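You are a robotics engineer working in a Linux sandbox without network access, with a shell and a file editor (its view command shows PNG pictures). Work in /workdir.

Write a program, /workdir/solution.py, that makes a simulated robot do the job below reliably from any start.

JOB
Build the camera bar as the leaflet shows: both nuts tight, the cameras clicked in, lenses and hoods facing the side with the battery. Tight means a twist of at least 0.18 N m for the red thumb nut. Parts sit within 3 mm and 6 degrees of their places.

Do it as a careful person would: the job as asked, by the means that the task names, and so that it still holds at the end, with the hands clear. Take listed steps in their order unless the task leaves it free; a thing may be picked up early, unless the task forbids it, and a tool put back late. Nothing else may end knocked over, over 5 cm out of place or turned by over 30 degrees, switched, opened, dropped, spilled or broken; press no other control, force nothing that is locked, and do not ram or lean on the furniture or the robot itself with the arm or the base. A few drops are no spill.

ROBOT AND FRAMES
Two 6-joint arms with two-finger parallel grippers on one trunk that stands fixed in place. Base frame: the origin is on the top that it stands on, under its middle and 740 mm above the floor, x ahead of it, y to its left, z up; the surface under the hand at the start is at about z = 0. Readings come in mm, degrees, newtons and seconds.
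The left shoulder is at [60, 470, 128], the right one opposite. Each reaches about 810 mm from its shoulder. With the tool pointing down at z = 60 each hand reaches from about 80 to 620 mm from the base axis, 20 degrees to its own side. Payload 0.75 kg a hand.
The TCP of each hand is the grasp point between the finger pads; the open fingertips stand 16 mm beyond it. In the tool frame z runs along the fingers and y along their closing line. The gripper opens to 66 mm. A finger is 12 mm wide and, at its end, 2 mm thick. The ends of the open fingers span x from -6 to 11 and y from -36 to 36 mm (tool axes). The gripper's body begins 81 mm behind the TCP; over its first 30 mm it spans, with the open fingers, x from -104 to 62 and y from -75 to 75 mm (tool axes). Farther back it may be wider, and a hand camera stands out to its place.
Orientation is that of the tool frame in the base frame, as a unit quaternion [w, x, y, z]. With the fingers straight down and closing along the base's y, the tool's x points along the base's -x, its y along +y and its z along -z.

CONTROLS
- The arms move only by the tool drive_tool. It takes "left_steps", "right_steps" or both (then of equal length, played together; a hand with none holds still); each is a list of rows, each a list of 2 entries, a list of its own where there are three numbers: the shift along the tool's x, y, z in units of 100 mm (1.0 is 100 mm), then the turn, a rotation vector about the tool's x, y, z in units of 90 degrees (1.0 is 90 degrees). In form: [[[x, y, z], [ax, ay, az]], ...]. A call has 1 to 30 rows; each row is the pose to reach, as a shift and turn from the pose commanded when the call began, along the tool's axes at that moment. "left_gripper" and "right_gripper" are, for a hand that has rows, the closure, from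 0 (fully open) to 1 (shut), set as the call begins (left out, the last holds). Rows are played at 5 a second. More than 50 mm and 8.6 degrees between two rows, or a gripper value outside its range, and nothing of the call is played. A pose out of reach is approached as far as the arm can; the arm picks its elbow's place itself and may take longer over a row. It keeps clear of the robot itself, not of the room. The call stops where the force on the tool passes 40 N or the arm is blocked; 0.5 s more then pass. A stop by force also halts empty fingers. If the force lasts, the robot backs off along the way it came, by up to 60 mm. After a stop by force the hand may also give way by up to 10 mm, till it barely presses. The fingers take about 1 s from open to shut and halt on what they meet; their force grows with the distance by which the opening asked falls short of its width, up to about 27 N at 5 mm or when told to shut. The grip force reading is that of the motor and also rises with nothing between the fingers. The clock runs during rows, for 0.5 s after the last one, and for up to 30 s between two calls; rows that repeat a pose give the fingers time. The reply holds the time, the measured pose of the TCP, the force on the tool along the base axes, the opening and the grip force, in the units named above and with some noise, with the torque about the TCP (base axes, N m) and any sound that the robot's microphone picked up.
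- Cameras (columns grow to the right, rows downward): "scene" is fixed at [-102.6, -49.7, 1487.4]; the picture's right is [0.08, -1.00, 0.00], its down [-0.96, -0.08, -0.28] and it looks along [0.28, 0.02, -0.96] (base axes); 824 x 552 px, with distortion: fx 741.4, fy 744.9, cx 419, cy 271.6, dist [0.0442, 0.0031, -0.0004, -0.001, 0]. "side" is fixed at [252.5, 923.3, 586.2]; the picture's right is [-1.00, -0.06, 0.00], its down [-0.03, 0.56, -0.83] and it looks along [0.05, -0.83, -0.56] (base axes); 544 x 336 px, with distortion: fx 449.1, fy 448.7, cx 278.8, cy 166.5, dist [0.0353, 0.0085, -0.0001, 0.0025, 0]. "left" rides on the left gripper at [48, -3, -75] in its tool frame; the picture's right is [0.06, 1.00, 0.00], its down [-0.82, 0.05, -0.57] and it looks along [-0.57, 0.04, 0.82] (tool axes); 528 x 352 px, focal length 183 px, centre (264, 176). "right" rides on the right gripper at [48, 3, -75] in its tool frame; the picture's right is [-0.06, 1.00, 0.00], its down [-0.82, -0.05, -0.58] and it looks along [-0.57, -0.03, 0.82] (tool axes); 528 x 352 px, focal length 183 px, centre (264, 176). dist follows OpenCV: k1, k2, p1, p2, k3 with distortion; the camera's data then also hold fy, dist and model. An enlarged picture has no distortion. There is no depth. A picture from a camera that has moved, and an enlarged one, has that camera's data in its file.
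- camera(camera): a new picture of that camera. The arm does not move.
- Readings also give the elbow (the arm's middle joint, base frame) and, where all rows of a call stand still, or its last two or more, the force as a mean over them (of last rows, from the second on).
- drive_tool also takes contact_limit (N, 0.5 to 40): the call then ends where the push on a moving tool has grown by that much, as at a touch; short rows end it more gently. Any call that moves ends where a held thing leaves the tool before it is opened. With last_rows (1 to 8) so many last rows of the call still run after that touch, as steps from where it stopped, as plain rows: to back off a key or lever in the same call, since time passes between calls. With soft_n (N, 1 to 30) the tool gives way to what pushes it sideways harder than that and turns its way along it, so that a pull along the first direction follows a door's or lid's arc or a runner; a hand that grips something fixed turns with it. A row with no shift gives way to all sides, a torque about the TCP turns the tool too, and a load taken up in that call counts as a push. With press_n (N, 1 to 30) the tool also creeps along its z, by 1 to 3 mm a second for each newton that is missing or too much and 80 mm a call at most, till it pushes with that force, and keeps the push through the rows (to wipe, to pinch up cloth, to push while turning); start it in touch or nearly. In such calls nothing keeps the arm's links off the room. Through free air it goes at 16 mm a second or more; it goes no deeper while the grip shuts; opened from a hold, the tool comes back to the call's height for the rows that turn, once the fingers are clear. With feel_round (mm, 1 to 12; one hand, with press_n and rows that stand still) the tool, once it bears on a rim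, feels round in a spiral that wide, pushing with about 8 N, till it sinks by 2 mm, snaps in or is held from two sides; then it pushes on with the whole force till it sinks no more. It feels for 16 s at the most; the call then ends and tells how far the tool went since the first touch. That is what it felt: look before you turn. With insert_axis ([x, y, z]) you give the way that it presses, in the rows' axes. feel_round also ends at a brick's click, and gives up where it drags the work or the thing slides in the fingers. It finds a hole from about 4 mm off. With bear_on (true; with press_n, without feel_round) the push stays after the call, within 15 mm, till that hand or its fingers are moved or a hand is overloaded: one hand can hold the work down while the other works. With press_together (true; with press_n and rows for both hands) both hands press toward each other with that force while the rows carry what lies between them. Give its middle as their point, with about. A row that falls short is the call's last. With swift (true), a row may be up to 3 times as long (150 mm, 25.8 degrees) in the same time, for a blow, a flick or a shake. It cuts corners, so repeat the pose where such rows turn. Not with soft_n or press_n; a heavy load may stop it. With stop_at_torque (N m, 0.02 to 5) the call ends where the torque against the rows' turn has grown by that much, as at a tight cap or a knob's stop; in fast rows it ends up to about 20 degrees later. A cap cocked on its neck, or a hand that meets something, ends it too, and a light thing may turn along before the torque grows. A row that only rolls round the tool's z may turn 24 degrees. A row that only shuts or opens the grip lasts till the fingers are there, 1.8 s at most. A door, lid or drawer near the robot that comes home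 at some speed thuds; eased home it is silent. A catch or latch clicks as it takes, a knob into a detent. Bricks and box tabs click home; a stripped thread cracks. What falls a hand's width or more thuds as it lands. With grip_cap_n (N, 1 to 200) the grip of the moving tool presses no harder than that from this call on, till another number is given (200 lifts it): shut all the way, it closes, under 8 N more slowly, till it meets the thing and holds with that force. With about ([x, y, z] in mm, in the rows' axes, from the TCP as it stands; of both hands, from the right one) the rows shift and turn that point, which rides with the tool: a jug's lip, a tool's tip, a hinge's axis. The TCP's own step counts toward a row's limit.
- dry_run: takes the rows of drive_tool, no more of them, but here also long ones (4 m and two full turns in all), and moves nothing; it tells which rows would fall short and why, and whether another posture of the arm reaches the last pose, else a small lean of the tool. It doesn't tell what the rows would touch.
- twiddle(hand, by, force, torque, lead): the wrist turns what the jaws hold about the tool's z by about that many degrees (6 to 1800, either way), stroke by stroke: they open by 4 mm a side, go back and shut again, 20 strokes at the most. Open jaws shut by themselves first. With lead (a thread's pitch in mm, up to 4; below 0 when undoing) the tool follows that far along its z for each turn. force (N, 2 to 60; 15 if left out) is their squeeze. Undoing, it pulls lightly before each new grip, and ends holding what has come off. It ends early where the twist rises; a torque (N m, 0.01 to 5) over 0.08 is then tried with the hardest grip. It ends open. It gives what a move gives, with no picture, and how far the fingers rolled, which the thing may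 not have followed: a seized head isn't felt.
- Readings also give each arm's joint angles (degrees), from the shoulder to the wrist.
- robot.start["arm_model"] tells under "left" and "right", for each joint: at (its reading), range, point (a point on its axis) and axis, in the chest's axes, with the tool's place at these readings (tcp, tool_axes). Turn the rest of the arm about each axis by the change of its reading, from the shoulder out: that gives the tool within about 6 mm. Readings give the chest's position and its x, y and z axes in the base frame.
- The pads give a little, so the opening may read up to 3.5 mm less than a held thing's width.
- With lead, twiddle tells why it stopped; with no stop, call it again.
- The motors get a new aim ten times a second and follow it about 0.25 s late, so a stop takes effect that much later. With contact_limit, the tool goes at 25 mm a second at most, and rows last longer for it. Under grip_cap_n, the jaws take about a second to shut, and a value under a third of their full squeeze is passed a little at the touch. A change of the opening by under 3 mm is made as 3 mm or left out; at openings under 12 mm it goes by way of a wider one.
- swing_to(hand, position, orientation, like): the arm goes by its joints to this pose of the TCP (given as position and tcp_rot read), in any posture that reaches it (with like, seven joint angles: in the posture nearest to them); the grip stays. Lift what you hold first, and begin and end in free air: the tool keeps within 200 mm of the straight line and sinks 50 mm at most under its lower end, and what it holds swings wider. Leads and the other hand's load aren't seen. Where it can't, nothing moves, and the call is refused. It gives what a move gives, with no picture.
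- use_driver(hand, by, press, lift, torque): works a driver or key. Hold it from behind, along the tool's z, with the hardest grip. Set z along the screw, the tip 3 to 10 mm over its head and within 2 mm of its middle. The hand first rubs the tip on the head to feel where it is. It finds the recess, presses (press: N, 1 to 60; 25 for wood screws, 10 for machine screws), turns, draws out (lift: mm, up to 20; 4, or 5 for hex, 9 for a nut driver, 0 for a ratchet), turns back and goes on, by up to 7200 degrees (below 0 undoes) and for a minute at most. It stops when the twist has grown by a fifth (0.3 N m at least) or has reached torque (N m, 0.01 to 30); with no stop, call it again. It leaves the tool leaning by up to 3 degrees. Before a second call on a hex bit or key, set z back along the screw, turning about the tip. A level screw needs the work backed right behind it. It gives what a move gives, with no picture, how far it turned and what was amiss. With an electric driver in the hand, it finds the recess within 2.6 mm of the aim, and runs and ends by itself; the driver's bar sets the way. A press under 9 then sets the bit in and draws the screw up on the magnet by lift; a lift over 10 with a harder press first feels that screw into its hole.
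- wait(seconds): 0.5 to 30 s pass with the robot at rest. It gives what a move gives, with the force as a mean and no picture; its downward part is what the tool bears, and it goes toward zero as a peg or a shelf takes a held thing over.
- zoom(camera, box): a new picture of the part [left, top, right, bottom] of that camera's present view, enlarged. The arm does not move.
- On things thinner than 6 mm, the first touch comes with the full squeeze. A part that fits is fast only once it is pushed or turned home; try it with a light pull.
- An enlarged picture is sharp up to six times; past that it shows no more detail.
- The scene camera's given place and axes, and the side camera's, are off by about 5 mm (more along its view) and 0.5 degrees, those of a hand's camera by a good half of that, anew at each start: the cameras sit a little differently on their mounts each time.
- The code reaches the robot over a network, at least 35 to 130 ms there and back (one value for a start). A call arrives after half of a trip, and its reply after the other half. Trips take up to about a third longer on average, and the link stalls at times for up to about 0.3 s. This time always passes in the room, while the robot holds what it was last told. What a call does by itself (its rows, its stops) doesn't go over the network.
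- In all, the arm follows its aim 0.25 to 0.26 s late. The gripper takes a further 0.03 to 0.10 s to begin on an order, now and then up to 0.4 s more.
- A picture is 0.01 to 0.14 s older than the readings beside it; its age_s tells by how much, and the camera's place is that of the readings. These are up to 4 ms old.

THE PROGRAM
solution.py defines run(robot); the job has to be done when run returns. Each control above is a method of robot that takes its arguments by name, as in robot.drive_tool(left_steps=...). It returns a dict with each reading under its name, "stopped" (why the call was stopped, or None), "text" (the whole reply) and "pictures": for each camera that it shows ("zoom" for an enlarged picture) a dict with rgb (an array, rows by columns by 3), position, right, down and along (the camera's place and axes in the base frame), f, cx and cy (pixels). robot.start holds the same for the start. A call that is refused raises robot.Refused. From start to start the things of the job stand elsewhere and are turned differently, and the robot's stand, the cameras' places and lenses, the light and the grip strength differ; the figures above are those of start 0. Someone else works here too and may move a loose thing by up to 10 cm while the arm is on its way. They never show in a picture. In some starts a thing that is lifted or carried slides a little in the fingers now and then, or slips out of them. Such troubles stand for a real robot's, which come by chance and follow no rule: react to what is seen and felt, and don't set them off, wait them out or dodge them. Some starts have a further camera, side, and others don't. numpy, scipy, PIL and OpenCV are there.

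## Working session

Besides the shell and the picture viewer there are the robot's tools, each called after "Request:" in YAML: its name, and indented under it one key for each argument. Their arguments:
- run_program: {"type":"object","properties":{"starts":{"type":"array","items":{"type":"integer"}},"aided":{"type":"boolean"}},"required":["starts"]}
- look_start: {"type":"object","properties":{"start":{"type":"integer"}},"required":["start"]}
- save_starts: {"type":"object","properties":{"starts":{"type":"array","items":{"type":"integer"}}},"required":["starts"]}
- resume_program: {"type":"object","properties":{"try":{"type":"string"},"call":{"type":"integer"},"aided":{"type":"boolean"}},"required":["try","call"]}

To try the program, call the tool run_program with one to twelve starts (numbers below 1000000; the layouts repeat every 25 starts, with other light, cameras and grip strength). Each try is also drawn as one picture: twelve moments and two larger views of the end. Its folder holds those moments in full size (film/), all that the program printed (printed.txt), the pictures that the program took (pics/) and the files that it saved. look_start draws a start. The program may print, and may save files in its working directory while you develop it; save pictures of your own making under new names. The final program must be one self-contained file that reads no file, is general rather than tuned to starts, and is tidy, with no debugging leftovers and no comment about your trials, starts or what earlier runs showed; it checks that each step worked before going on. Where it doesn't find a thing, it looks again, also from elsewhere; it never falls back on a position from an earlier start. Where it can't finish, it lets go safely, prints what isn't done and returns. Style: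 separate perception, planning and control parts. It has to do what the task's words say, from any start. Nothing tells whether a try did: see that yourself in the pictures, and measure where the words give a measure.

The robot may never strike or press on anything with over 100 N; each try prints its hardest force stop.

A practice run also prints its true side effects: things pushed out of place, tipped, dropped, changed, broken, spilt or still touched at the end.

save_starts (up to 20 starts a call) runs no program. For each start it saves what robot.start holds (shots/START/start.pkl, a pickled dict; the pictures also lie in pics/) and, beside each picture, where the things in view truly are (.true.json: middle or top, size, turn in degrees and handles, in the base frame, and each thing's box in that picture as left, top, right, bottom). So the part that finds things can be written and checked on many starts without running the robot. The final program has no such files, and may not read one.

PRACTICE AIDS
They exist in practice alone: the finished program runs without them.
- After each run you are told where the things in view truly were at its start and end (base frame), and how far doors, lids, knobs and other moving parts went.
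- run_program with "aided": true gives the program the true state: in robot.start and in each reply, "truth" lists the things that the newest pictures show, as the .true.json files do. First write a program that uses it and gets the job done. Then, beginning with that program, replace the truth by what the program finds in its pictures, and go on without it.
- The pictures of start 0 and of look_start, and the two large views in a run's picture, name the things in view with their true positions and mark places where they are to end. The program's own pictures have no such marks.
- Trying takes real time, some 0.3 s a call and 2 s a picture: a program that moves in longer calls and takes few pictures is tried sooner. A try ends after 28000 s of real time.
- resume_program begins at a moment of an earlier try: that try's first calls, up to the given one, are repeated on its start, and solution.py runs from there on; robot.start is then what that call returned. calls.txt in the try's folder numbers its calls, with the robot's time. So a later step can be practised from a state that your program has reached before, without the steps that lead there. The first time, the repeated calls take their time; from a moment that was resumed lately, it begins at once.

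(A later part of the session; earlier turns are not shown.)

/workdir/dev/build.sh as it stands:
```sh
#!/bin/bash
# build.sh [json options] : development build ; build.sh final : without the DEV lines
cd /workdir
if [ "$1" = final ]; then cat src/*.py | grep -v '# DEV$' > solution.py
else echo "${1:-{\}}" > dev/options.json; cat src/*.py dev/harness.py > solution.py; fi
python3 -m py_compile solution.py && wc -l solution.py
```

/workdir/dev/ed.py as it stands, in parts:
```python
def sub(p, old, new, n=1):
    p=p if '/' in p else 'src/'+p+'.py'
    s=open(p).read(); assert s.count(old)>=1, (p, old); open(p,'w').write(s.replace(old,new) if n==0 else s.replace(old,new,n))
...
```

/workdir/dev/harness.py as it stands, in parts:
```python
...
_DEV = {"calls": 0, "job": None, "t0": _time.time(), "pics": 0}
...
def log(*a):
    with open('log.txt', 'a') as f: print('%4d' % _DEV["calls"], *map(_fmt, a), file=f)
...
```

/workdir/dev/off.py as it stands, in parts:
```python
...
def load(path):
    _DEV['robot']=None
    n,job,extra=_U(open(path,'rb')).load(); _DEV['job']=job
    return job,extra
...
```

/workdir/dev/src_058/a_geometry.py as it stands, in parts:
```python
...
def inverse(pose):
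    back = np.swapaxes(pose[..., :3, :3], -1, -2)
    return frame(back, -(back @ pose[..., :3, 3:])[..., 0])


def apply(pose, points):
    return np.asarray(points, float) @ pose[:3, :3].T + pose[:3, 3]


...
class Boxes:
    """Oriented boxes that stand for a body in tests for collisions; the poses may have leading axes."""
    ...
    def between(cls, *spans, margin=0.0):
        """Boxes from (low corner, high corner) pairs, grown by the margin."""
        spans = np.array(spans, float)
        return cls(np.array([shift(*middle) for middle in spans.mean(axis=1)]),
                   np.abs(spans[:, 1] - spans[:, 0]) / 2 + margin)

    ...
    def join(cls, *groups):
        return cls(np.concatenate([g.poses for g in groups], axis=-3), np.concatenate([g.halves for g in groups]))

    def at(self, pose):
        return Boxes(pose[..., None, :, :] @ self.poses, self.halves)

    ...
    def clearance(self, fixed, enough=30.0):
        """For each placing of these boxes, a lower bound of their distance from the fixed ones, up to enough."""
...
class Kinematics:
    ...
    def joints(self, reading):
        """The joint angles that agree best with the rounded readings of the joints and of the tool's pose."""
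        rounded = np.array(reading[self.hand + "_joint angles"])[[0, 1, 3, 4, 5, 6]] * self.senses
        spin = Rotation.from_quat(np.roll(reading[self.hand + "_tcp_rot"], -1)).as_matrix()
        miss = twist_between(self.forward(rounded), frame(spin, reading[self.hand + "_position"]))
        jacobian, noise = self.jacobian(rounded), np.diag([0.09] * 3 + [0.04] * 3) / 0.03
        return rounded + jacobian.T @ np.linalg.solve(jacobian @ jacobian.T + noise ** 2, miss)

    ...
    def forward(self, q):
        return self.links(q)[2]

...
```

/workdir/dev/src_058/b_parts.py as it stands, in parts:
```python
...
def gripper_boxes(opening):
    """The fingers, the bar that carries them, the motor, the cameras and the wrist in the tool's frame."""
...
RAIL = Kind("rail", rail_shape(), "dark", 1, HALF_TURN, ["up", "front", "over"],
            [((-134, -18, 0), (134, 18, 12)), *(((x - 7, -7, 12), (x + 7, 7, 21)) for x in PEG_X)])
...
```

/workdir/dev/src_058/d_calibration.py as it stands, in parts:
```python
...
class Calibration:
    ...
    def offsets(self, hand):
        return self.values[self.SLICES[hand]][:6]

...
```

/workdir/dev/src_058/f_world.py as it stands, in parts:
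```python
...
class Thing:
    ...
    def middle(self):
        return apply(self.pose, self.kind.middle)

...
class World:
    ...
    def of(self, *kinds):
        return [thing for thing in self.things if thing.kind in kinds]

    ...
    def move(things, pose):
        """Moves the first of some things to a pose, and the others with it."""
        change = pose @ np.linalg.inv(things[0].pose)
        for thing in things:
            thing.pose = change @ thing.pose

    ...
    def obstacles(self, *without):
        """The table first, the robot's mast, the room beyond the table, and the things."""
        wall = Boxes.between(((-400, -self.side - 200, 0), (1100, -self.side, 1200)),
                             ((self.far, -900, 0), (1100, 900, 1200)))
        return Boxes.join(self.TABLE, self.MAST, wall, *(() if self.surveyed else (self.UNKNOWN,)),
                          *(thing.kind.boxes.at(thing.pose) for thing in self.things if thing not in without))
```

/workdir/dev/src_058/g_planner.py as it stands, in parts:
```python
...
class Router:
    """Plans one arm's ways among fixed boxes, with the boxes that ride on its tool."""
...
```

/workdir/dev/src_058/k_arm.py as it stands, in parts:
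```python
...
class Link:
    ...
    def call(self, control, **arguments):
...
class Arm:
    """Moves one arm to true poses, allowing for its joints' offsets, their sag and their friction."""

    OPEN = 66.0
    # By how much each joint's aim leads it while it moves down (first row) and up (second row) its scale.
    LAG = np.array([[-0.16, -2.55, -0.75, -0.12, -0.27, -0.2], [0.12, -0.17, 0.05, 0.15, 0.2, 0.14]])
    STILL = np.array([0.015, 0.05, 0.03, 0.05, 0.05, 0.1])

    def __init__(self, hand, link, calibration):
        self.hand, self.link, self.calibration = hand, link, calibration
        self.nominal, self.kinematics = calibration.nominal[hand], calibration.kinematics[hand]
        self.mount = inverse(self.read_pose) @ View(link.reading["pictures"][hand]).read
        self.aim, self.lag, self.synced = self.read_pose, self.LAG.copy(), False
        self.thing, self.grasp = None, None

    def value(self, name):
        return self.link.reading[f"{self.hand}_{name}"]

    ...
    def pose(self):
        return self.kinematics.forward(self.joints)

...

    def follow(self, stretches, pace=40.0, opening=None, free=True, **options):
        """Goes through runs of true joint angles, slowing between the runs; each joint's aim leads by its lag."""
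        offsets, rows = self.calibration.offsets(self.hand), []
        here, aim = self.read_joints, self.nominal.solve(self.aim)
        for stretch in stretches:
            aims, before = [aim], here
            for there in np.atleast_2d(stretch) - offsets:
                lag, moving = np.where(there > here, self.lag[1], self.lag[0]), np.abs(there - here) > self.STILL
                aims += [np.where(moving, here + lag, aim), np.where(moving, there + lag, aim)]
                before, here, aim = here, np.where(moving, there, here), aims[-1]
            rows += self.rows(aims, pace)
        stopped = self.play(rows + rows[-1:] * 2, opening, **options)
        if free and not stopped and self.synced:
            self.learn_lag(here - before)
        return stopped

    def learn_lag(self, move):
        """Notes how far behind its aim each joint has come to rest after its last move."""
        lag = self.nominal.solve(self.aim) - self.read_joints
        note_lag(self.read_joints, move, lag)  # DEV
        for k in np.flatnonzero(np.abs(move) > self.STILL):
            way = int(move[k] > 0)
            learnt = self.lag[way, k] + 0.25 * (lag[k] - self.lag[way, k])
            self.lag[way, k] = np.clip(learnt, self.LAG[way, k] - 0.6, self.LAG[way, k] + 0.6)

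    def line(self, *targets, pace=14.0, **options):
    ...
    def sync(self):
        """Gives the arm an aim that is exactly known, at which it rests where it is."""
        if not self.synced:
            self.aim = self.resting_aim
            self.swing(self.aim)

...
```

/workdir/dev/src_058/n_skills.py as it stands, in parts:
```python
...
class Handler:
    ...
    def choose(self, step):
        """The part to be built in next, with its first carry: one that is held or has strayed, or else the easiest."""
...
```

```bash
cd /workdir && cat dev/off.py | head -40; cat > dev/t44.py <<'EOF'
exec(open('/workdir/dev/off.py').read())
job,_=load('/workdir/runs/059_start403/state/177.pkl')
job2,(arm2,step2)=load('/workdir/runs/059_start403/state/241.pkl')
w=job.world; arm=job.arms['right']; rail=w.of(RAIL)[0]
print([ (t.kind.name, t.middle.round()) for t in w.things])
print(np.array(job2.mover.trails['right']).round(1))
off=arm.calibration.offsets('right'); print('off',off)
def rj(j): return arm.nominal.joints({'right_joint angles':j})+off
a=rj([67.5, 55.6, 0.0, 37.4, -8.0, 85.3, 66.4]); s=rj([65.2, 49.2, 0.0, 51.3, -7.5, 84.0, 60.4])
print(a, s)
tr=np.array(job2.mover.trails['right']); k=np.abs(tr-a).max(axis=1).argmin(); b=tr[k+1]
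inh=Boxes.join(gripper_boxes(36), RAIL.boxes.at(inverse(arm2.grasp.pose)))
r=Router(arm.kinematics,inh,w.obstacles(rail))
for q in list(np.linspace(a,b,9))+[s]:
    p=arm.kinematics.forward(q); rp=p@inverse(arm2.grasp.pose)
    print(q.round(1), p[:3,3].round(1), r.clearance(q).round(1), apply(rp,[(-134,0,0),(134,0,0)]).round())
EOF
OMP_NUM_THREADS=1 python3 dev/t44.py
```

```text
"""offline helpers: exec(open('/workdir/dev/off.py').read())"""
import glob, json, pickle, sys, os, types
os.environ['OMP_NUM_THREADS']='1'
for _f in sorted(glob.glob('/workdir/src/*.py'))+['/workdir/dev/harness.py']: exec(compile(open(_f).read(),_f,'exec'),globals())
def log(*a):
    if VERBOSE: print(*map(_fmt,a))
VERBOSE=True
def keep_picture(*a): pass
def load(path):
    _DEV['robot']=None
    n,job,extra=_U(open(path,'rb')).load(); _DEV['job']=job
    return job,extra
def pic(path):
    d=json.load(open(path[:-4]+'.json')); d['rgb']=cv2.imread(path)[:,:,::-1].copy(); return d
def draw(view,items,scale=2,gamma=0.6):
    im=cv2.resize((255*(view.image[:,:,::-1]/255.)**gamma).astype(np.uint8),None,fx=scale,fy=scale,interpolation=cv2.INTER_CUBIC)
    for k,(shape,pose) in enumerate(items):
        c=Contour(view,shape,pose,[it for j,it in enumerate(items) if j!=k])
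        for p,h in zip(c.pixels,c.half):
            a=((p-h*0.5+0.5)*scale-0.5)*16; b=((p+h*0.5+0.5)*scale-0.5)*16
            cv2.line(im,tuple(int(x) for x in a),tuple(int(x) for x in b),((0,255,0),(255,0,255))[k%2],1,cv2.LINE_AA,4)
    return im
[('foot', array([311., -77.,  20.])), ('leaflet', array([608., -40., 136.])), ('tray', array([ 355., -345.,    7.])), ('tray', array([354., 264.,   5.])), ('rail', array([458., 264.,  15.])), ('hood', array([ 360., -346.,   17.])), ('hood', array([ 158., -300.,   13.])), ('hood', array([ 266., -359.,   17.])), ('battery', array([284., 370.,  36.])), ('recorder', array([252., 204.,  18.])), ('nut', array([351., 213.,  11.])), ('nut', array([210., 452.,   8.])), ('cradle', array([  69., -251.,   10.])), ('cradle', array([122.,  45.,  10.])), ('cradle', array([ 431., -458.,   14.])), ('camera', array([ 557., -420.,   14.])), ('camera', array([ 318., -542.,   14.])), ('camera', array([ 450., -310.,   18.])), ('upright', array([ 261., -122.,   77.])), ('holder', array([386., 299.,  16.])), ('upright', array([ 372., -104.,   77.])), ('holder', array([387., 363.,  16.]))]
[[ 131.9  -12.3  115.9  -59.6   94.7 -115.2]
 [ 121.2  -11.8  110.2  -31.9   87.4  139.2]
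 [  97.6  -15.5  114.4  -32.4   74.5  119.5]
 [  93.9   -8.   107.3  -31.7   71.9  116.3]
 [  73.8    6.4   88.6  -26.6   65.9   95.4]
 [  76.6   32.3   48.9  -20.9  102.   148.6]
 [  55.4   31.3   46.7   -2.6  101.9 -148. ]
 [   8.1   -6.3   33.8   -0.3   30.5    0.2]
 [  66.7   55.    37.    -5.3   87.3   66.7]
 [  60.5   21.    71.9   -4.5   84.1   52. ]
 [  64.4   48.7   46.3   -4.8   92.    60.1]
 [   7.9   -7.    36.5    0.7   29.4   -0.5]]
off [-0.82 -0.54 -0.47  2.67  2.    0.26]Traceback (most recent call last):
  File "/workdir/dev/t44.py", line 9, in <module>
    a=rj([67.5, 55.6, 0.0, 37.4, -8.0, 85.3, 66.4]); s=rj([65.2, 49.2, 0.0, 51.3, -7.5, 84.0, 60.4])
  File "/workdir/dev/t44.py", line 8, in rj
    def rj(j): return arm.nominal.joints({'right_joint angles':j})+off
                      ~~~~~~~~~~~~~~~~~~^^^^^^^^^^^^^^^^^^^^^^^^^^
  File "/workdir/src/a_geometry.py", line 317, in joints
    spin = Rotation.from_quat(np.roll(reading[self.hand + "_tcp_rot"], -1)).as_matrix()
                                      ~~~~~~~^^^^^^^^^^^^^^^^^^^^^^^^
KeyError: 'right_tcp_rot'
```

```bash
cd /workdir && sed -i 's/^def rj(j).*/def rj(j): return np.delete(j,2)*[1,1,1,1,1,1]+off/' dev/t44.py && OMP_NUM_THREADS=1 python3 dev/t44.py | tail -12; sed -n 305,325p src/a_geometry.py
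```

```text
[63.6 38.  54.4 -4.9 85.7 59.3] [315.3   2.5 113.2] 30.0 [[450.  12.  95.]
 [183.  -9.  96.]]
[62.8 33.8 58.8 -4.8 85.3 57.5] [315.  -13.7 129.2] 30.0 [[450.  -2. 111.]
 [183. -28. 112.]]
[62.1 29.5 63.1 -4.7 84.9 55.7] [313.7 -30.9 144.1] 30.0 [[448. -16. 126.]
 [182. -47. 127.]]
[61.3 25.3 67.5 -4.6 84.5 53.8] [311.4 -48.9 157.7] 30.0 [[446. -32. 140.]
 [180. -68. 140.]]
[60.5 21.  71.9 -4.5 84.1 52. ] [308.2 -67.6 169.9] 24.0 [[442. -48. 152.]
 [177. -89. 152.]]
[64.4 48.7 50.8 -4.8 86.  60.7] [308.9   9.3  31.2] -7.1 [[443.  15.   4.]
 [176.  -2.  23.]]
                              .at(turn(2, angle)) for angle in (0, 45, 90, 135)))

    def __init__(self, hand, start):
        model = start["arm_model"][hand]
        self.hand = hand
        self.shoulder = shift(*np.array(start["chest position"]).round() + model["point"][1])
        sense = np.sign(model["axis"][0][2])
        self.senses = np.array([sense, 1, 1, sense, 1, sense])

    def joints(self, reading):
        """The joint angles that agree best with the rounded readings of the joints and of the tool's pose."""
        rounded = np.array(reading[self.hand + "_joint angles"])[[0, 1, 3, 4, 5, 6]] * self.senses
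        spin = Rotation.from_quat(np.roll(reading[self.hand + "_tcp_rot"], -1)).as_matrix()
        miss = twist_between(self.forward(rounded), frame(spin, reading[self.hand + "_position"]))
        jacobian, noise = self.jacobian(rounded), np.diag([0.09] * 3 + [0.04] * 3) / 0.03
        return rounded + jacobian.T @ np.linalg.solve(jacobian @ jacobian.T + noise ** 2, miss)

    def jacobian(self, q, point=(0, 0, 0)):
        """The twist at a point of the tool for a degree of each joint."""
        here, *moved = self.forward(q + 0.01 * np.eye(7, 6, -1)) @ shift(*point)
        return np.array([twist_between(here, pose) for pose in moved]).T / 0.01
```

```bash
cd /workdir && for f in runs/04[0-9]_*/log.txt runs/05[0-9]_*/log.txt; do grep -H -B2 "! .*passed its limit" $f | cut -c1-190; done 2>/dev/null | head -60; grep -h "passed its limit" runs/053_*/printed.txt | cut -c1-150
```

```text
runs/047_start22/log.txt- 209 MISHAP the left arm has not arrived 
runs/047_start22/log.txt- 212   travel left [-8 -5 35 0 30 0] 2
runs/047_start22/log.txt: 213     ! drive_tool stopped in row 7 (left hand): the force on the tool passed its limit at 40 N (the readings are from after the stop); the commanded pose is now 
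runs/056_start307/log.txt- 124    neighbour tray 0.58 74.46 [-3.72 2.29 0.27 0.15 -0.02 -1.36]
runs/056_start307/log.txt- 124    neighbour camera 0.64 5.50 [-0.38 -0.5 -0.02 0.01 0.01 -0.04]
runs/056_start307/log.txt: 125     ! drive_tool stopped in row 7 (right hand): the force on the tool passed its limit at 48 N (the readings are from after the stop); the commanded pose is no
runs/059_start403/log.txt- 219   held 0.86 131.97 [-0.1 -0.84 0.01 0.01 -0.12 0.1]
runs/059_start403/log.txt- 219   travel right [57 14 83 -4 80 49] 3
runs/059_start403/log.txt: 221     ! drive_tool stopped in row 5 (right hand): the force on the tool passed its limit at 40 N (the readings are from after the stop); the commanded pose is no
Trying again: the right arm was stopped on its way (stopped in row 5 (right hand): the force on the tool passed its limit at 40 N (the readings are fr
```

```bash
cd /workdir && grep -l "passed its limit" runs/053_*/printed.txt; f=$(grep -l "passed its limit" runs/053_*/printed.txt); d=$(dirname $f); cat $f | cut -c1-250; ls $d; grep -n -i "stop" $d/calls.txt | head; head -5 $d/calls.txt | cut -c1-200
```

```text
runs/053_start203/printed.txt
Trying again: the right arm was stopped on its way (stopped in row 5 (right hand): the force on the tool passed its limit at 40 N (the readings are from after the stop); the commanded pose is now the measured one).
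Trying again: the left hand was stopped (stopped in row 13 (left hand): the held thing left the tool; the commanded pose is now the measured one).
Trying again: the recorder cannot be taken as it lies.
Trying again: no recorder can be taken as things lie.
Trying again: no recorder can be taken as things lie.
Trying again: no recorder can be taken as things lie.
Trying again: no recorder can be taken as things lie.
Trying again: no recorder can be taken as things lie.
Trying again: no recorder can be taken as things lie.
Trying again: no recorder can be taken as things lie.
Trying again: no recorder can be taken as things lie.
Trying again: no recorder can be taken as things lie.
Trying again: no recorder can be taken as things lie.
Stopped: no try has worked. Not built in: recorder, battery.
calls.txt
film
film.png
pics
printed.txt
solution.py
1 0.8 s swing_to
2 6.2 s drive_tool
3 7.1 s swing_to
4 12.1 s drive_tool
5 12.2 s zoom
```

```bash
cd /workdir && ls runs/059_start403/ runs/059_start403/dbg | head -60; ls runs/059_start403/pics | sed -n 1,5p; ls runs/059_start403/pics | wc -l; sed -n 218,224p runs/059_start403/calls.txt | cut -c1-300
```

```text
runs/059_start403/:
calls.txt
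dbg
film
film.png
lags.txt
log.txt
pics
printed.txt
replies.txt
solution.py
state

runs/059_start403/dbg:
0021_cal.jpg
0025_cal.jpg
0030_cal.jpg
0034_cal.jpg
0038_cal.jpg
0043_cal.jpg
0047_cal.jpg
0052_cal.jpg
0056_cal.jpg
0063_cal.jpg
0067_cal.jpg
0072_cal.jpg
0076_cal.jpg
0080_cal.jpg
0084_cal.jpg
0089_cal.jpg
0093_cal.jpg
0098_cal.jpg
0118_see.jpg
0121_see.jpg
0126_held.jpg
0130_aim.jpg
0141_aim.jpg
0145_seat.jpg
0149_see.jpg
0152_see.jpg
0158_held.jpg
0162_aim.jpg
0165_aim.jpg
0173_aim.jpg
0177_seat.jpg
0182_see.jpg
0185_see.jpg
0191_held.jpg
0196_held.jpg
0202_see.jpg
0209_see.jpg
0212_see.jpg
0219_held.jpg
0244_aim.jpg
0248_aim.jpg
0254_aim.jpg
0259_seat.jpg
0266_see.jpg
0269_see.jpg
0275_held.jpg
000_left.json
000_left.png
000_right.json
000_right.png
000_scene.json
774
218 342.3 s camera
219 342.4 s zoom
220 343.6 s swing_to
221 345.1 s drive_tool
222 346.5 s drive_tool
223 347.3 s swing_to
224 349.9 s drive_tool
```

```bash
cd /workdir && cat > dev/s61.py <<'EOF'
def script(job, extra):
    job.link.reading = _DEV["robot"].start
    arm = job.arms['right']; arm.synced = False; arm.sync()
    a, b = arm.joints, np.array([60.5, 21., 71.9, -4.5, 84.1, 52.])
    def note(tag, stopped=None): log(tag, stopped, arm.joints, arm.pose[:3, 3], arm.force, arm.value("width"))
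    note('start')
    for s in (0.1, 0.2, 0.3, 0.4, 0.5, 0.7, 1.0):
        note('slow %.1f' % s, arm.follow([a + s * (b - a)], 8.0))
    for pace in (20, 30, 40):
        arm.synced = False; arm.sync()
        note('back', arm.follow([a], 10.0))
        arm.synced = False; arm.sync()
        stopped = arm.follow([b], pace)
        note('pace %d' % pace, stopped)
        if stopped:
            job.link.call("camera", camera="right"); job.link.call("camera", camera="scene")
            arm.synced = False; arm.sync(); note('up', arm.follow([b], 8.0))
EOF
dev/build.sh '{"resume":"/workdir/runs/059_start403/state/177.pkl","script":"/workdir/dev/s61.py"}'
```

```text
3356 solution.py
```

Request:
resume_program:
  try: "059_start403"
  call: 220

```text
start 403: the program ran to its end; ended at 392 s after 20 calls; force stops 0; side effects: cb rail is still touched; picture: runs/060_start403/film.png
truly, at the start (base frame, mm): camera bar foot middle [316.0, -76.0, 20.0], turned -172.0 degrees; upright middle [390.0, 365.0, 67.0], turned -90.0 degrees; upright middle [390.0, 300.0, 67.0], turned -90.0 degrees; camera rail middle [462.0, 265.0, 15.0], turned -90.0 degrees; camera cradle middle [126.0, 46.0, 10.0], turned -82.0 degrees; sun hood middle [163.0, -299.0, 14.0], turned 107.0 degrees; camera cradle middle [435.0, -457.0, 14.0], turned -168.0 degrees; sun hood middle [365.0, -345.0, 18.0], turned -90.0 degrees; camera cradle middle [73.0, -250.0, 10.0], turned -146.0 degrees; sun hood middle [271.0, -358.0, 18.0], turned 166.0 degrees; bar battery middle [287.0, 370.0, 36.0], turned -106.0 degrees; green recorder middle [256.0, 204.0, 18.0], turned -92.0 degrees; red thumb nut middle [355.0, 213.0, 12.0], turned -161.0 degrees; red thumb nut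 middle [214.0, 452.0, 8.0], turned -39.0 degrees; bar camera middle [560.0, -419.0, 14.0], turned -134.0 degrees; bar camera middle [454.0, -309.0, 18.0], turned -21.0 degrees
truly, at the end (base frame, mm): camera bar foot middle [316.0, -76.0, 20.0], turned -172.0 degrees; upright middle [377.0, -104.0, 77.0], turned -82.0 degrees; upright middle [265.0, -120.0, 77.0], turned -172.0 degrees; camera rail middle [313.0, -69.0, 161.0], turned 9.0 degrees; camera cradle middle [126.0, 46.0, 10.0], turned -82.0 degrees; sun hood middle [163.0, -299.0, 14.0], turned 107.0 degrees; camera cradle middle [435.0, -457.0, 14.0], turned -168.0 degrees; sun hood middle [365.0, -345.0, 18.0], turned -90.0 degrees; camera cradle middle [73.0, -250.0, 10.0], turned -146.0 degrees; sun hood middle [271.0, -358.0, 18.0], turned 166.0 degrees; bar battery middle [287.0, 370.0, 36.0], turned -106.0 degrees; green recorder middle [256.0, 204.0, 18.0], turned -92.0 degrees; red thumb nut middle [355.0, 213.0, 12.0], turned -161.0 degrees; red thumb nut middle [214.0, 452.0, 8.0], turned -39.0 degrees; bar camera middle [560.0, -419.0, 14.0], turned -134.0 degrees; bar camera middle [454.0, -309.0, 18.0], turned -21.0 degrees
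```

```bash
cd /workdir && cut -c1-220 runs/060_start403/log.txt
```

```text
 178 start None [66.6 54.99 37.75 -5.11 86.81 66.66] [306.87 54.59 35.55] [0.9 3 -2.1] 35.60
 179 slow 0.1 None [65.95 53.56 40.99 -4.75 86.36 65.03] [308.19 44.47 32.82] [5.6 13.5 -5.7] 35.60
 180 slow 0.2 None [65.47 49.52 44.61 -4.96 86.2 63.99] [310.19 35.08 54.18] [7.2 14.6 -3] 35.60
 181 slow 0.3 None [64.89 45.85 47.84 -5.02 86 62.28] [312.46 25.39 73.23] [5.1 13.8 -3.1] 35.60
 182 slow 0.4 None [64.32 42.19 51.12 -4.82 85.96 61.08] [312.93 14.49 91.25] [5.7 14.2 -2.9] 35.60
 183 slow 0.5 None [63.48 38.55 54.69 -4.81 85.78 59.19] [315.22 0.71 106.8] [5.9 14.3 -1.7] 35.60
 184 slow 0.7 None [62.38 31.74 61.31 -4.74 85.3 56.35] [313.81 -24.28 134.09] [5.5 12 -1.4] 35.60
 185 slow 1.0 None [60.47 21.21 71.85 -4.34 84.02 51.88] [308.11 -67.07 168.4] [5.4 10 -1.7] 35.60
 187 back None [66.5 55.85 37.72 -4.91 87.19 66.25] [306.02 52.02 26.95] [-5.7 -14.2 -4.3] 35.60
 189 pace 20 None [60.25 20.71 72.73 -4.33 83.5 51.76] [308.71 -69.66 167.85] [4.8 10.3 -1.1] 35.60
 191 back None [66.47 55.14 38.84 -4.83 86.34 66.48] [305.97 51.86 28.18] [-4.7 -12.5 -3.1] 35.60
 193 pace 30 None [60.68 20.88 72.31 -4.43 83.97 52.09] [306.03 -67.95 168.74] [4.7 9.9 -0.7] 35.60
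 195 back None [66.52 55.27 37.92 -5.03 86.88 66.36] [306.81 53.12 31.8] [-5.4 -14.9 -3.5] 35.60
 197 pace 40 None [60.48 21.14 71.91 -4.53 84.29 51.99] [308.04 -68.41 168.68] [4.3 7.5 -2.9] 35.60
```

```bash
cd /workdir && cat > dev/t45.py <<'EOF'
import numpy as np, glob
np.set_printoptions(precision=2, suppress=True, linewidth=200)
rows=[]
for f in sorted(glob.glob('/workdir/runs/059_*/lags.txt')):
    d=np.loadtxt(f); q,m,l=d[:,:6],d[:,6:12],d[:,12:]
    s=np.radians(q[:,1]); e=s+np.radians(q[:,2])
    r=np.sin(s)*0.31+np.sin(e)*0.31+0.2*np.sin(e+np.radians(q[:,4]))
    out=[f[-18:-9]]
    for j,way in ((1,-1),(1,1),(2,-1),(2,1)):
        k=(m[:,j]*way>0.5)
        A=np.c_[np.ones(k.sum()),r[k]-0.4]; c=np.linalg.lstsq(A,l[k,j],rcond=None)[0]
        out.append('j%d%+d n%3d %5.2f %+5.2f*r sd %.2f->%.2f |'%(j,way,k.sum(),*c,l[k,j].std(),(l[k,j]-A@c).std()))
    print(*out); rows.append(np.c_[r,m[:,1],l[:,1]])
d=np.vstack(rows)
for lo in np.arange(0.1,0.8,0.1):
    k=(d[:,0]>lo)&(d[:,0]<lo+0.1)
    print('%.1f'%lo, *['%d %.2f sd %.2f |'%(kk.sum(), d[kk,2].mean(), d[kk,2].std()) for kk in (k&(d[:,1]<-0.5),k&(d[:,1]>0.5)) if kk.any()])
EOF
python3 dev/t45.py
```

```text
_start400 j1-1 n 95 -2.30 -4.80*r sd 0.80->0.41 | j1+1 n111 -0.19 -1.09*r sd 0.29->0.25 | j2-1 n105 -0.77 -1.09*r sd 0.59->0.57 | j2+1 n129  0.05 +0.10*r sd 0.37->0.37 |
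_start401 j1-1 n100 -2.23 -4.77*r sd 0.73->0.44 | j1+1 n137 -0.24 -1.13*r sd 0.27->0.23 | j2-1 n118 -0.84 -0.87*r sd 0.51->0.50 | j2+1 n124  0.09 -0.14*r sd 0.28->0.28 |
_start402 j1-1 n118 -2.41 -4.92*r sd 0.74->0.40 | j1+1 n153 -0.19 -1.80*r sd 0.28->0.19 | j2-1 n123 -0.71 +0.09*r sd 0.33->0.33 | j2+1 n128  0.08 -0.07*r sd 0.23->0.23 |
_start403 j1-1 n 94 -2.33 -5.11*r sd 0.72->0.38 | j1+1 n106 -0.19 -1.63*r sd 0.27->0.19 | j2-1 n100 -0.82 -0.11*r sd 0.36->0.36 | j2+1 n111  0.07 -0.06*r sd 0.24->0.24 |
_start404 j1-1 n 89 -2.21 -4.04*r sd 0.69->0.45 | j1+1 n 95 -0.14 -1.12*r sd 0.31->0.28 | j2-1 n 99 -0.91 -1.62*r sd 0.58->0.55 | j2+1 n108  0.08 +0.25*r sd 0.25->0.25 |
_start405 j1-1 n 81 -2.39 -4.63*r sd 0.72->0.32 | j1+1 n 87 -0.22 -1.62*r sd 0.29->0.20 | j2-1 n 77 -0.72 -0.35*r sd 0.38->0.37 | j2+1 n 84  0.04 -0.04*r sd 0.20->0.20 |
_start406 j1-1 n122 -2.26 -4.97*r sd 0.75->0.47 | j1+1 n133 -0.28 -1.71*r sd 0.33->0.25 | j2-1 n128 -0.71 -0.44*r sd 0.61->0.61 | j2+1 n132  0.13 +0.30*r sd 0.38->0.37 |
_start407 j1-1 n104 -2.38 -4.97*r sd 0.70->0.41 | j1+1 n128 -0.16 -1.18*r sd 0.28->0.25 | j2-1 n117 -0.64 -1.13*r sd 0.62->0.61 | j2+1 n129 -0.01 -0.64*r sd 0.41->0.40 |
_start408 j1-1 n 98 -2.18 -4.14*r sd 0.64->0.37 | j1+1 n116 -0.26 -1.24*r sd 0.28->0.24 | j2-1 n 99 -0.82 -0.83*r sd 0.54->0.53 | j2+1 n113  0.08 -0.26*r sd 0.30->0.30 |
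_start409 j1-1 n 84 -2.28 -4.22*r sd 0.65->0.38 | j1+1 n103 -0.23 -1.52*r sd 0.31->0.25 | j2-1 n 85 -0.83 -0.36*r sd 0.45->0.45 | j2+1 n 92  0.08 -0.33*r sd 0.29->0.29 |
_start410 j1-1 n 90 -2.33 -5.14*r sd 0.77->0.40 | j1+1 n106 -0.19 -1.46*r sd 0.29->0.24 | j2-1 n 99 -0.78 -0.62*r sd 0.44->0.44 | j2+1 n114  0.00 -0.57*r sd 0.28->0.27 |
_start411 j1-1 n100 -2.29 -4.63*r sd 0.72->0.31 | j1+1 n134 -0.22 -1.33*r sd 0.25->0.19 | j2-1 n 94 -0.69 -0.78*r sd 0.40->0.39 | j2+1 n124  0.08 +0.03*r sd 0.26->0.26 |
0.1 112 -1.32 sd 0.34 | 125 0.11 sd 0.20 |
0.2 395 -1.52 sd 0.46 | 348 -0.00 sd 0.20 |
0.3 212 -2.17 sd 0.35 | 315 -0.13 sd 0.17 |
0.4 246 -2.70 sd 0.33 | 365 -0.29 sd 0.24 |
0.5 191 -2.98 sd 0.35 | 236 -0.40 sd 0.34 |
0.6 13 -2.97 sd 0.22 | 15 -0.49 sd 0.30 |
0.7
```

```bash
cd /workdir && sed -n 262,304p src/a_geometry.py; sed -n 326,379p src/a_geometry.py
```

```text
    def clearance(self, fixed, enough=30.0):
        """For each placing of these boxes, a lower bound of their distance from the fixed ones, up to enough."""
        poses = self.poses.reshape((-1,) + self.poses.shape[-3:])
        result = np.full(len(poses), enough)
        reach = np.einsum("nkij,kj->nki", np.abs(poses[..., :3, :3]), self.halves) + enough
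        low, high = poses[..., :3, 3] - reach, poses[..., :3, 3] + reach
        for pose, half in zip(fixed.poses, fixed.halves):
            extent = np.abs(pose[:3, :3]) @ half
            n, k = np.nonzero(((low < pose[:3, 3] + extent) & (high > pose[:3, 3] - extent)).all(axis=-1))
            if len(n):
                np.minimum.at(result, n, self._apart(inverse(pose) @ poses[n, k], half, self.halves[k]))
        return result.reshape(self.poses.shape[:-3])

    @staticmethod
    def _apart(poses, a, b):
        """The widest gap along any separating axis between an unturned box a and boxes b at the poses."""
        r, t = poses[:, :3, :3], poses[:, :3, 3]
        size = np.abs(r)
        faces = np.maximum(np.abs(t) - a - np.einsum("nij,nj->ni", size, b),
                           np.abs(np.einsum("nij,ni->nj", r, t)) - b - a @ size)
        i, j = [1, 2, 0], [2, 0, 1]
        edges = (np.abs(t[:, j, None] * r[:, i] - t[:, i, None] * r[:, j])
                 - a[i, None] * size[:, j] - a[j, None] * size[:, i]
                 - b[:, None, i] * size[:, :, j] - b[:, None, j] * size[:, :, i])
        edges = np.where(size < 0.999, edges / np.sqrt(np.maximum(1 - r ** 2, 1e-6)), -np.inf)
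        return np.maximum(faces.max(axis=1), edges.max(axis=(1, 2)))


# ======================================================================================
# GEOMETRY: the arms
# ======================================================================================

class Kinematics:
    """One arm: waist, shoulder, elbow, forearm roll, wrist pitch and tool roll."""

    UPPER_ARM, FOREARM, HAND = np.array([59.55, 0.0, 300.0]), 300.0, 199.7
    LINK_TO_TOOL = np.array([[0.0, 0.0, 1.0], [0.0, 1.0, 0.0], [-1.0, 0.0, 0.0]])
    LOW = np.array([-150.0, -60.0, 22.0, -110.0, 8.0, -166.0])
    HIGH = np.array([150.0, 66.0, 160.0, 110.0, 119.0, 166.0])
    UPPER_BOXES = Boxes.between(((-35, -58, 70), (35, 58, 260)), ((-35, -58, 260), (90, 58, 335)))
    FORE_BOXES = Boxes.between(((-35, -58, -35), (110, 58, 35)), ((110, -42, -42), (335, 42, 42)))
    BASE_BOXES = Boxes.join(*(Boxes.between(((-104, -43, 0), (104, 43, 24)), ((-66, -28, 0), (66, 28, 165)))

    @staticmethod
    def _spin(axis, degrees):
        c, s = np.cos(np.radians(degrees)), np.sin(np.radians(degrees))
        i, j = (axis + 1) % 3, (axis + 2) % 3
        matrix = np.zeros(np.shape(degrees) + (3, 3))
        matrix[..., axis, axis] = 1
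        matrix[..., i, i], matrix[..., i, j], matrix[..., j, i], matrix[..., j, j] = c, -s, s, c
        return matrix

    def links(self, q):
        """The poses of the upper arm, the forearm and the tool, for any array of joint angles."""
        q = np.asarray(q, float)
        upper = self.shoulder[:3, :3] @ self._spin(2, q[..., 0]) @ self._spin(1, q[..., 1])
        fore = upper @ self._spin(1, q[..., 2] - 90)
        tool = fore @ self._spin(0, q[..., 3]) @ self._spin(1, q[..., 4]) @ self._spin(0, q[..., 5]) @ self.LINK_TO_TOOL
        elbow = self.shoulder[:3, 3] + upper @ self.UPPER_ARM
        tcp = elbow + fore[..., 0] * self.FOREARM + tool[..., 2] * self.HAND
        return frame(upper, self.shoulder[:3, 3]), frame(fore, elbow), frame(tool, tcp)

    def forward(self, q):
        return self.links(q)[2]

    def body(self, q, in_hand):
        """The boxes of the arm, with those that ride on the tool."""
        upper, fore, tool = self.links(q)
        return Boxes.join(self.UPPER_BOXES.at(upper), self.FORE_BOXES.at(fore), in_hand.at(tool))

    def base(self):
        return self.BASE_BOXES.at(shift(*self.shoulder[:2, 3]))

    def solve(self, tool):
        """The joint angles for any array of tool poses; a pose beyond reach gives a stretched elbow."""
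        tool = inverse(self.shoulder) @ tool
        wrist = tool[..., :3, 3] - tool[..., :3, 2] * self.HAND
        upper, fore = np.linalg.norm(self.UPPER_ARM), self.FOREARM
        crook = np.degrees(np.arctan2(self.UPPER_ARM[0], self.UPPER_ARM[2]))
        span = np.clip(np.linalg.norm(wrist, axis=-1), 20.0, upper + fore - 1e-6)
        rise = np.degrees(np.arctan2(wrist[..., 2], np.hypot(wrist[..., 0], wrist[..., 1])))
        waist = np.degrees(np.arctan2(wrist[..., 1], wrist[..., 0]))
        shoulder = 90 - rise - crook - np.degrees(np.arccos((upper ** 2 + span ** 2 - fore ** 2) / (2 * upper * span)))
        elbow = 180 + crook - np.degrees(np.arccos((upper ** 2 + fore ** 2 - span ** 2) / (2 * upper * fore)))
        forearm = self._spin(2, waist) @ self._spin(1, shoulder + elbow - 90)
        m = np.swapaxes(forearm, -1, -2) @ tool[..., :3, :3] @ self.LINK_TO_TOOL.T
        hand = np.degrees([np.arctan2(m[..., 1, 0], -m[..., 2, 0]), np.arccos(np.clip(m[..., 0, 0], -1, 1)),
                           np.arctan2(m[..., 0, 1], m[..., 0, 2])])
        return np.stack([waist, shoulder, elbow, *hand], axis=-1)

    def room(self, q):
        """How many degrees are left to a joint's limit, or till the wrist is over the waist; not below zero in use."""
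        upper, fore = np.radians(q[..., 1]), np.radians(q[..., 1] + q[..., 2])
        out = self.UPPER_ARM[0] * np.cos(upper) + self.UPPER_ARM[2] * np.sin(upper) + self.FOREARM * np.sin(fore)
        return np.minimum(np.minimum(q - self.LOW, self.HIGH - q).min(axis=-1), (out - 70) / 4)
```

```bash
cd /workdir && cat > dev/t46.py <<'EOF'
import numpy as np, glob
np.set_printoptions(precision=3, suppress=True, linewidth=200)
d=np.vstack([np.loadtxt(f) for f in sorted(glob.glob('/workdir/runs/05[169]_*/lags.txt'))]); q,m,l=d[:,:6],d[:,6:12],d[:,12:]
u=np.radians(q[:,1]); f=u+np.radians(q[:,2])
el=59.55*np.cos(u)+300*np.sin(u); out=el+300*np.sin(f)
hand=200*(np.sin(f)*np.cos(np.radians(q[:,4]))+np.cos(f)*np.sin(np.radians(q[:,4]))*np.cos(np.radians(q[:,3])))
for j in range(6):
  for way in (-1,1):
    k=(m[:,j]*way>0.3)&(np.abs(l[:,j])<5); s='j%d%+d n%5d mean %.2f sd %.2f'%(j,way,k.sum(),l[k,j].mean(),l[k,j].std())
    if j in (1,2):
      for name,cols in (('wrist',[out-400]),('tcp',[out+hand-400]),('all',[el-100,out-el-280,hand])):
        A=np.c_[np.ones(k.sum()),np.array(cols).T[k]/100]; c=np.linalg.lstsq(A,l[k,j],rcond=None)[0]
        s+=' | %s %s %.2f'%(name,c,(l[k,j]-A@c).std())
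    print(s)
EOF
python3 dev/t46.py; grep -n "\.lag\b\|LAG" src/*.py
```

```text
j0-1 n 2010 mean -0.14 sd 0.18
j0+1 n 1932 mean 0.15 sd 0.20
j1-1 n 3731 mean -2.18 sd 0.73 | wrist [-2.252 -0.48 ] 0.29 | tcp [-2.065 -0.508] 0.39 | all [-2.097 -0.54  -0.391 -0.077] 0.28
j1+1 n 4293 mean -0.16 sd 0.29 | wrist [-0.142 -0.157] 0.24 | tcp [-0.133 -0.147] 0.24 | all [-0.104 -0.159 -0.156 -0.086] 0.23
j2-1 n 3764 mean -0.76 sd 0.49 | wrist [-0.754 -0.079] 0.48 | tcp [-0.729 -0.072] 0.48 | all [-0.808  0.011 -0.273 -0.021] 0.47
j2+1 n 4129 mean 0.07 sd 0.30 | wrist [ 0.073 -0.009] 0.30 | tcp [ 0.074 -0.019] 0.30 | all [ 0.069 -0.    -0.073 -0.057] 0.30
j3-1 n 2006 mean -0.18 sd 0.33
j3+1 n 1862 mean 0.18 sd 0.34
j4-1 n 4864 mean -0.26 sd 0.30
j4+1 n 3742 mean 0.22 sd 0.28
j5-1 n 2970 mean -0.19 sd 0.28
j5+1 n 2441 mean 0.20 sd 0.27
src/k_arm.py:30:    LAG = np.array([[-0.16, -2.55, -0.75, -0.12, -0.27, -0.2], [0.12, -0.17, 0.05, 0.15, 0.2, 0.14]])
src/k_arm.py:37:        self.aim, self.lag, self.synced = self.read_pose, self.LAG.copy(), False
src/k_arm.py:117:                lag, moving = np.where(there > here, self.lag[1], self.lag[0]), np.abs(there - here) > self.STILL
src/k_arm.py:132:            learnt = self.lag[way, k] + 0.25 * (lag[k] - self.lag[way, k])
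src/k_arm.py:133:            self.lag[way, k] = np.clip(learnt, self.LAG[way, k] - 0.6, self.LAG[way, k] + 0.6)
src/k_arm.py:173:        return self.nominal.forward(self.read_joints + self.lag.mean(axis=0))
```

```bash
cd /workdir && cat > /tmp/e3.py <<'EOF'
exec(open('dev/ed.py').read())
between('a_geometry', '    def room(self, q):', None, '''    def out(self, q):
        """How far the wrist stands out from the waist's axis."""
        upper, fore = np.radians(q[..., 1]), np.radians(q[..., 1] + q[..., 2])
        return self.UPPER_ARM[0] * np.cos(upper) + self.UPPER_ARM[2] * np.sin(upper) + self.FOREARM * np.sin(fore)

    def room(self, q):
        """How many degrees are left to a joint's limit, or till the wrist is over the waist; not below zero in use."""
        return np.minimum(np.minimum(q - self.LOW, self.HIGH - q).min(axis=-1), (self.out(q) - 70) / 4)
''')
sub('k_arm', '''    # By how much each joint's aim leads it while it moves down (first row) and up (second row) its scale.
    LAG = np.array([[-0.16, -2.55, -0.75, -0.12, -0.27, -0.2], [0.12, -0.17, 0.05, 0.15, 0.2, 0.14]])
''', '''    # By how much each joint's aim leads it while it moves down (first row) and up (second row) its scale,
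    # with the wrist 400 mm out, and what each further mm adds to that.
    LAG = np.array([[-0.16, -2.27, -0.75, -0.12, -0.27, -0.2], [0.12, -0.15, 0.05, 0.15, 0.2, 0.14]])
    SAG = np.array([[0, -0.0048, 0, 0, 0, 0], [0, -0.0015, 0, 0, 0, 0]])
''')
sub('k_arm', '''                lag, moving = np.where(there > here, self.lag[1], self.lag[0]), np.abs(there - here) > self.STILL
                aims += [np.where(moving, here + lag, aim), np.where(moving, there + lag, aim)]
''', '''                rising, moving = there > here, np.abs(there - here) > self.STILL
                aims += [np.where(moving, end + rising.choose(self.lag_at(end)), aim) for end in (here, there)]
''')
sub('k_arm', '''    def follow(self, stretches''', '''    def lag_at(self, joints):
        return self.lag + self.SAG * (self.nominal.out(joints) - 400)

    def follow(self, stretches''')
sub('k_arm', '''        for k in np.flatnonzero(np.abs(move) > self.STILL):
            way = int(move[k] > 0)
            learnt = self.lag[way, k] + 0.25 * (lag[k] - self.lag[way, k])
            self.lag[way, k] = np.clip(learnt, self.LAG[way, k] - 0.6, self.LAG[way, k] + 0.6)
''', '''        moved = np.array([-move, move]) > self.STILL
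        learnt = self.lag + 0.25 * moved * (lag - self.lag_at(self.read_joints))
        self.lag = np.clip(learnt, self.LAG - 0.6, self.LAG + 0.6)
''')
sub('k_arm', 'self.read_joints + self.lag.mean(axis=0))', 'self.read_joints + self.lag_at(self.read_joints).mean(axis=0))')
EOF
python3 /tmp/e3.py; python3 - <<'EOF'
import numpy as np
r=np.array([True,False,True]); print(r.choose(np.array([[1,2,3],[10,20,30]])))
EOF
tail -c 300 src/a_geometry.py; head -c 200 src/b_parts.py | cat -A | head -4; git -C /workdir status 2>/dev/null | head -2; tail -c 120 dev/src_058/a_geometry.py | cat -A
```

```text
[10  2 30]
RM[2] * np.sin(upper) + self.FOREARM * np.sin(fore)

    def room(self, q):
        """How many degrees are left to a joint's limit, or till the wrist is over the waist; not below zero in use."""
        return np.minimum(np.minimum(q - self.LOW, self.HIGH - q).min(axis=-1), (self.out(q) - 70) / 4)
$
# ======================================================================================$
# GEOMETRY: the parts, with z up as they are built in, x along the rail and -y to the front$
# ================FOREARM * np.sin(fore)$
        return np.minimum(np.minimum(q - self.LOW, self.HIGH - q).min(axis=-1), (out - 70) / 4)$
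$
```

```bash
cd /workdir && echo >> src/a_geometry.py && dev/build.sh '{}' && rm -rf dev/src_061 && cp -r src dev/src_061
```

```text
3363 solution.py
```

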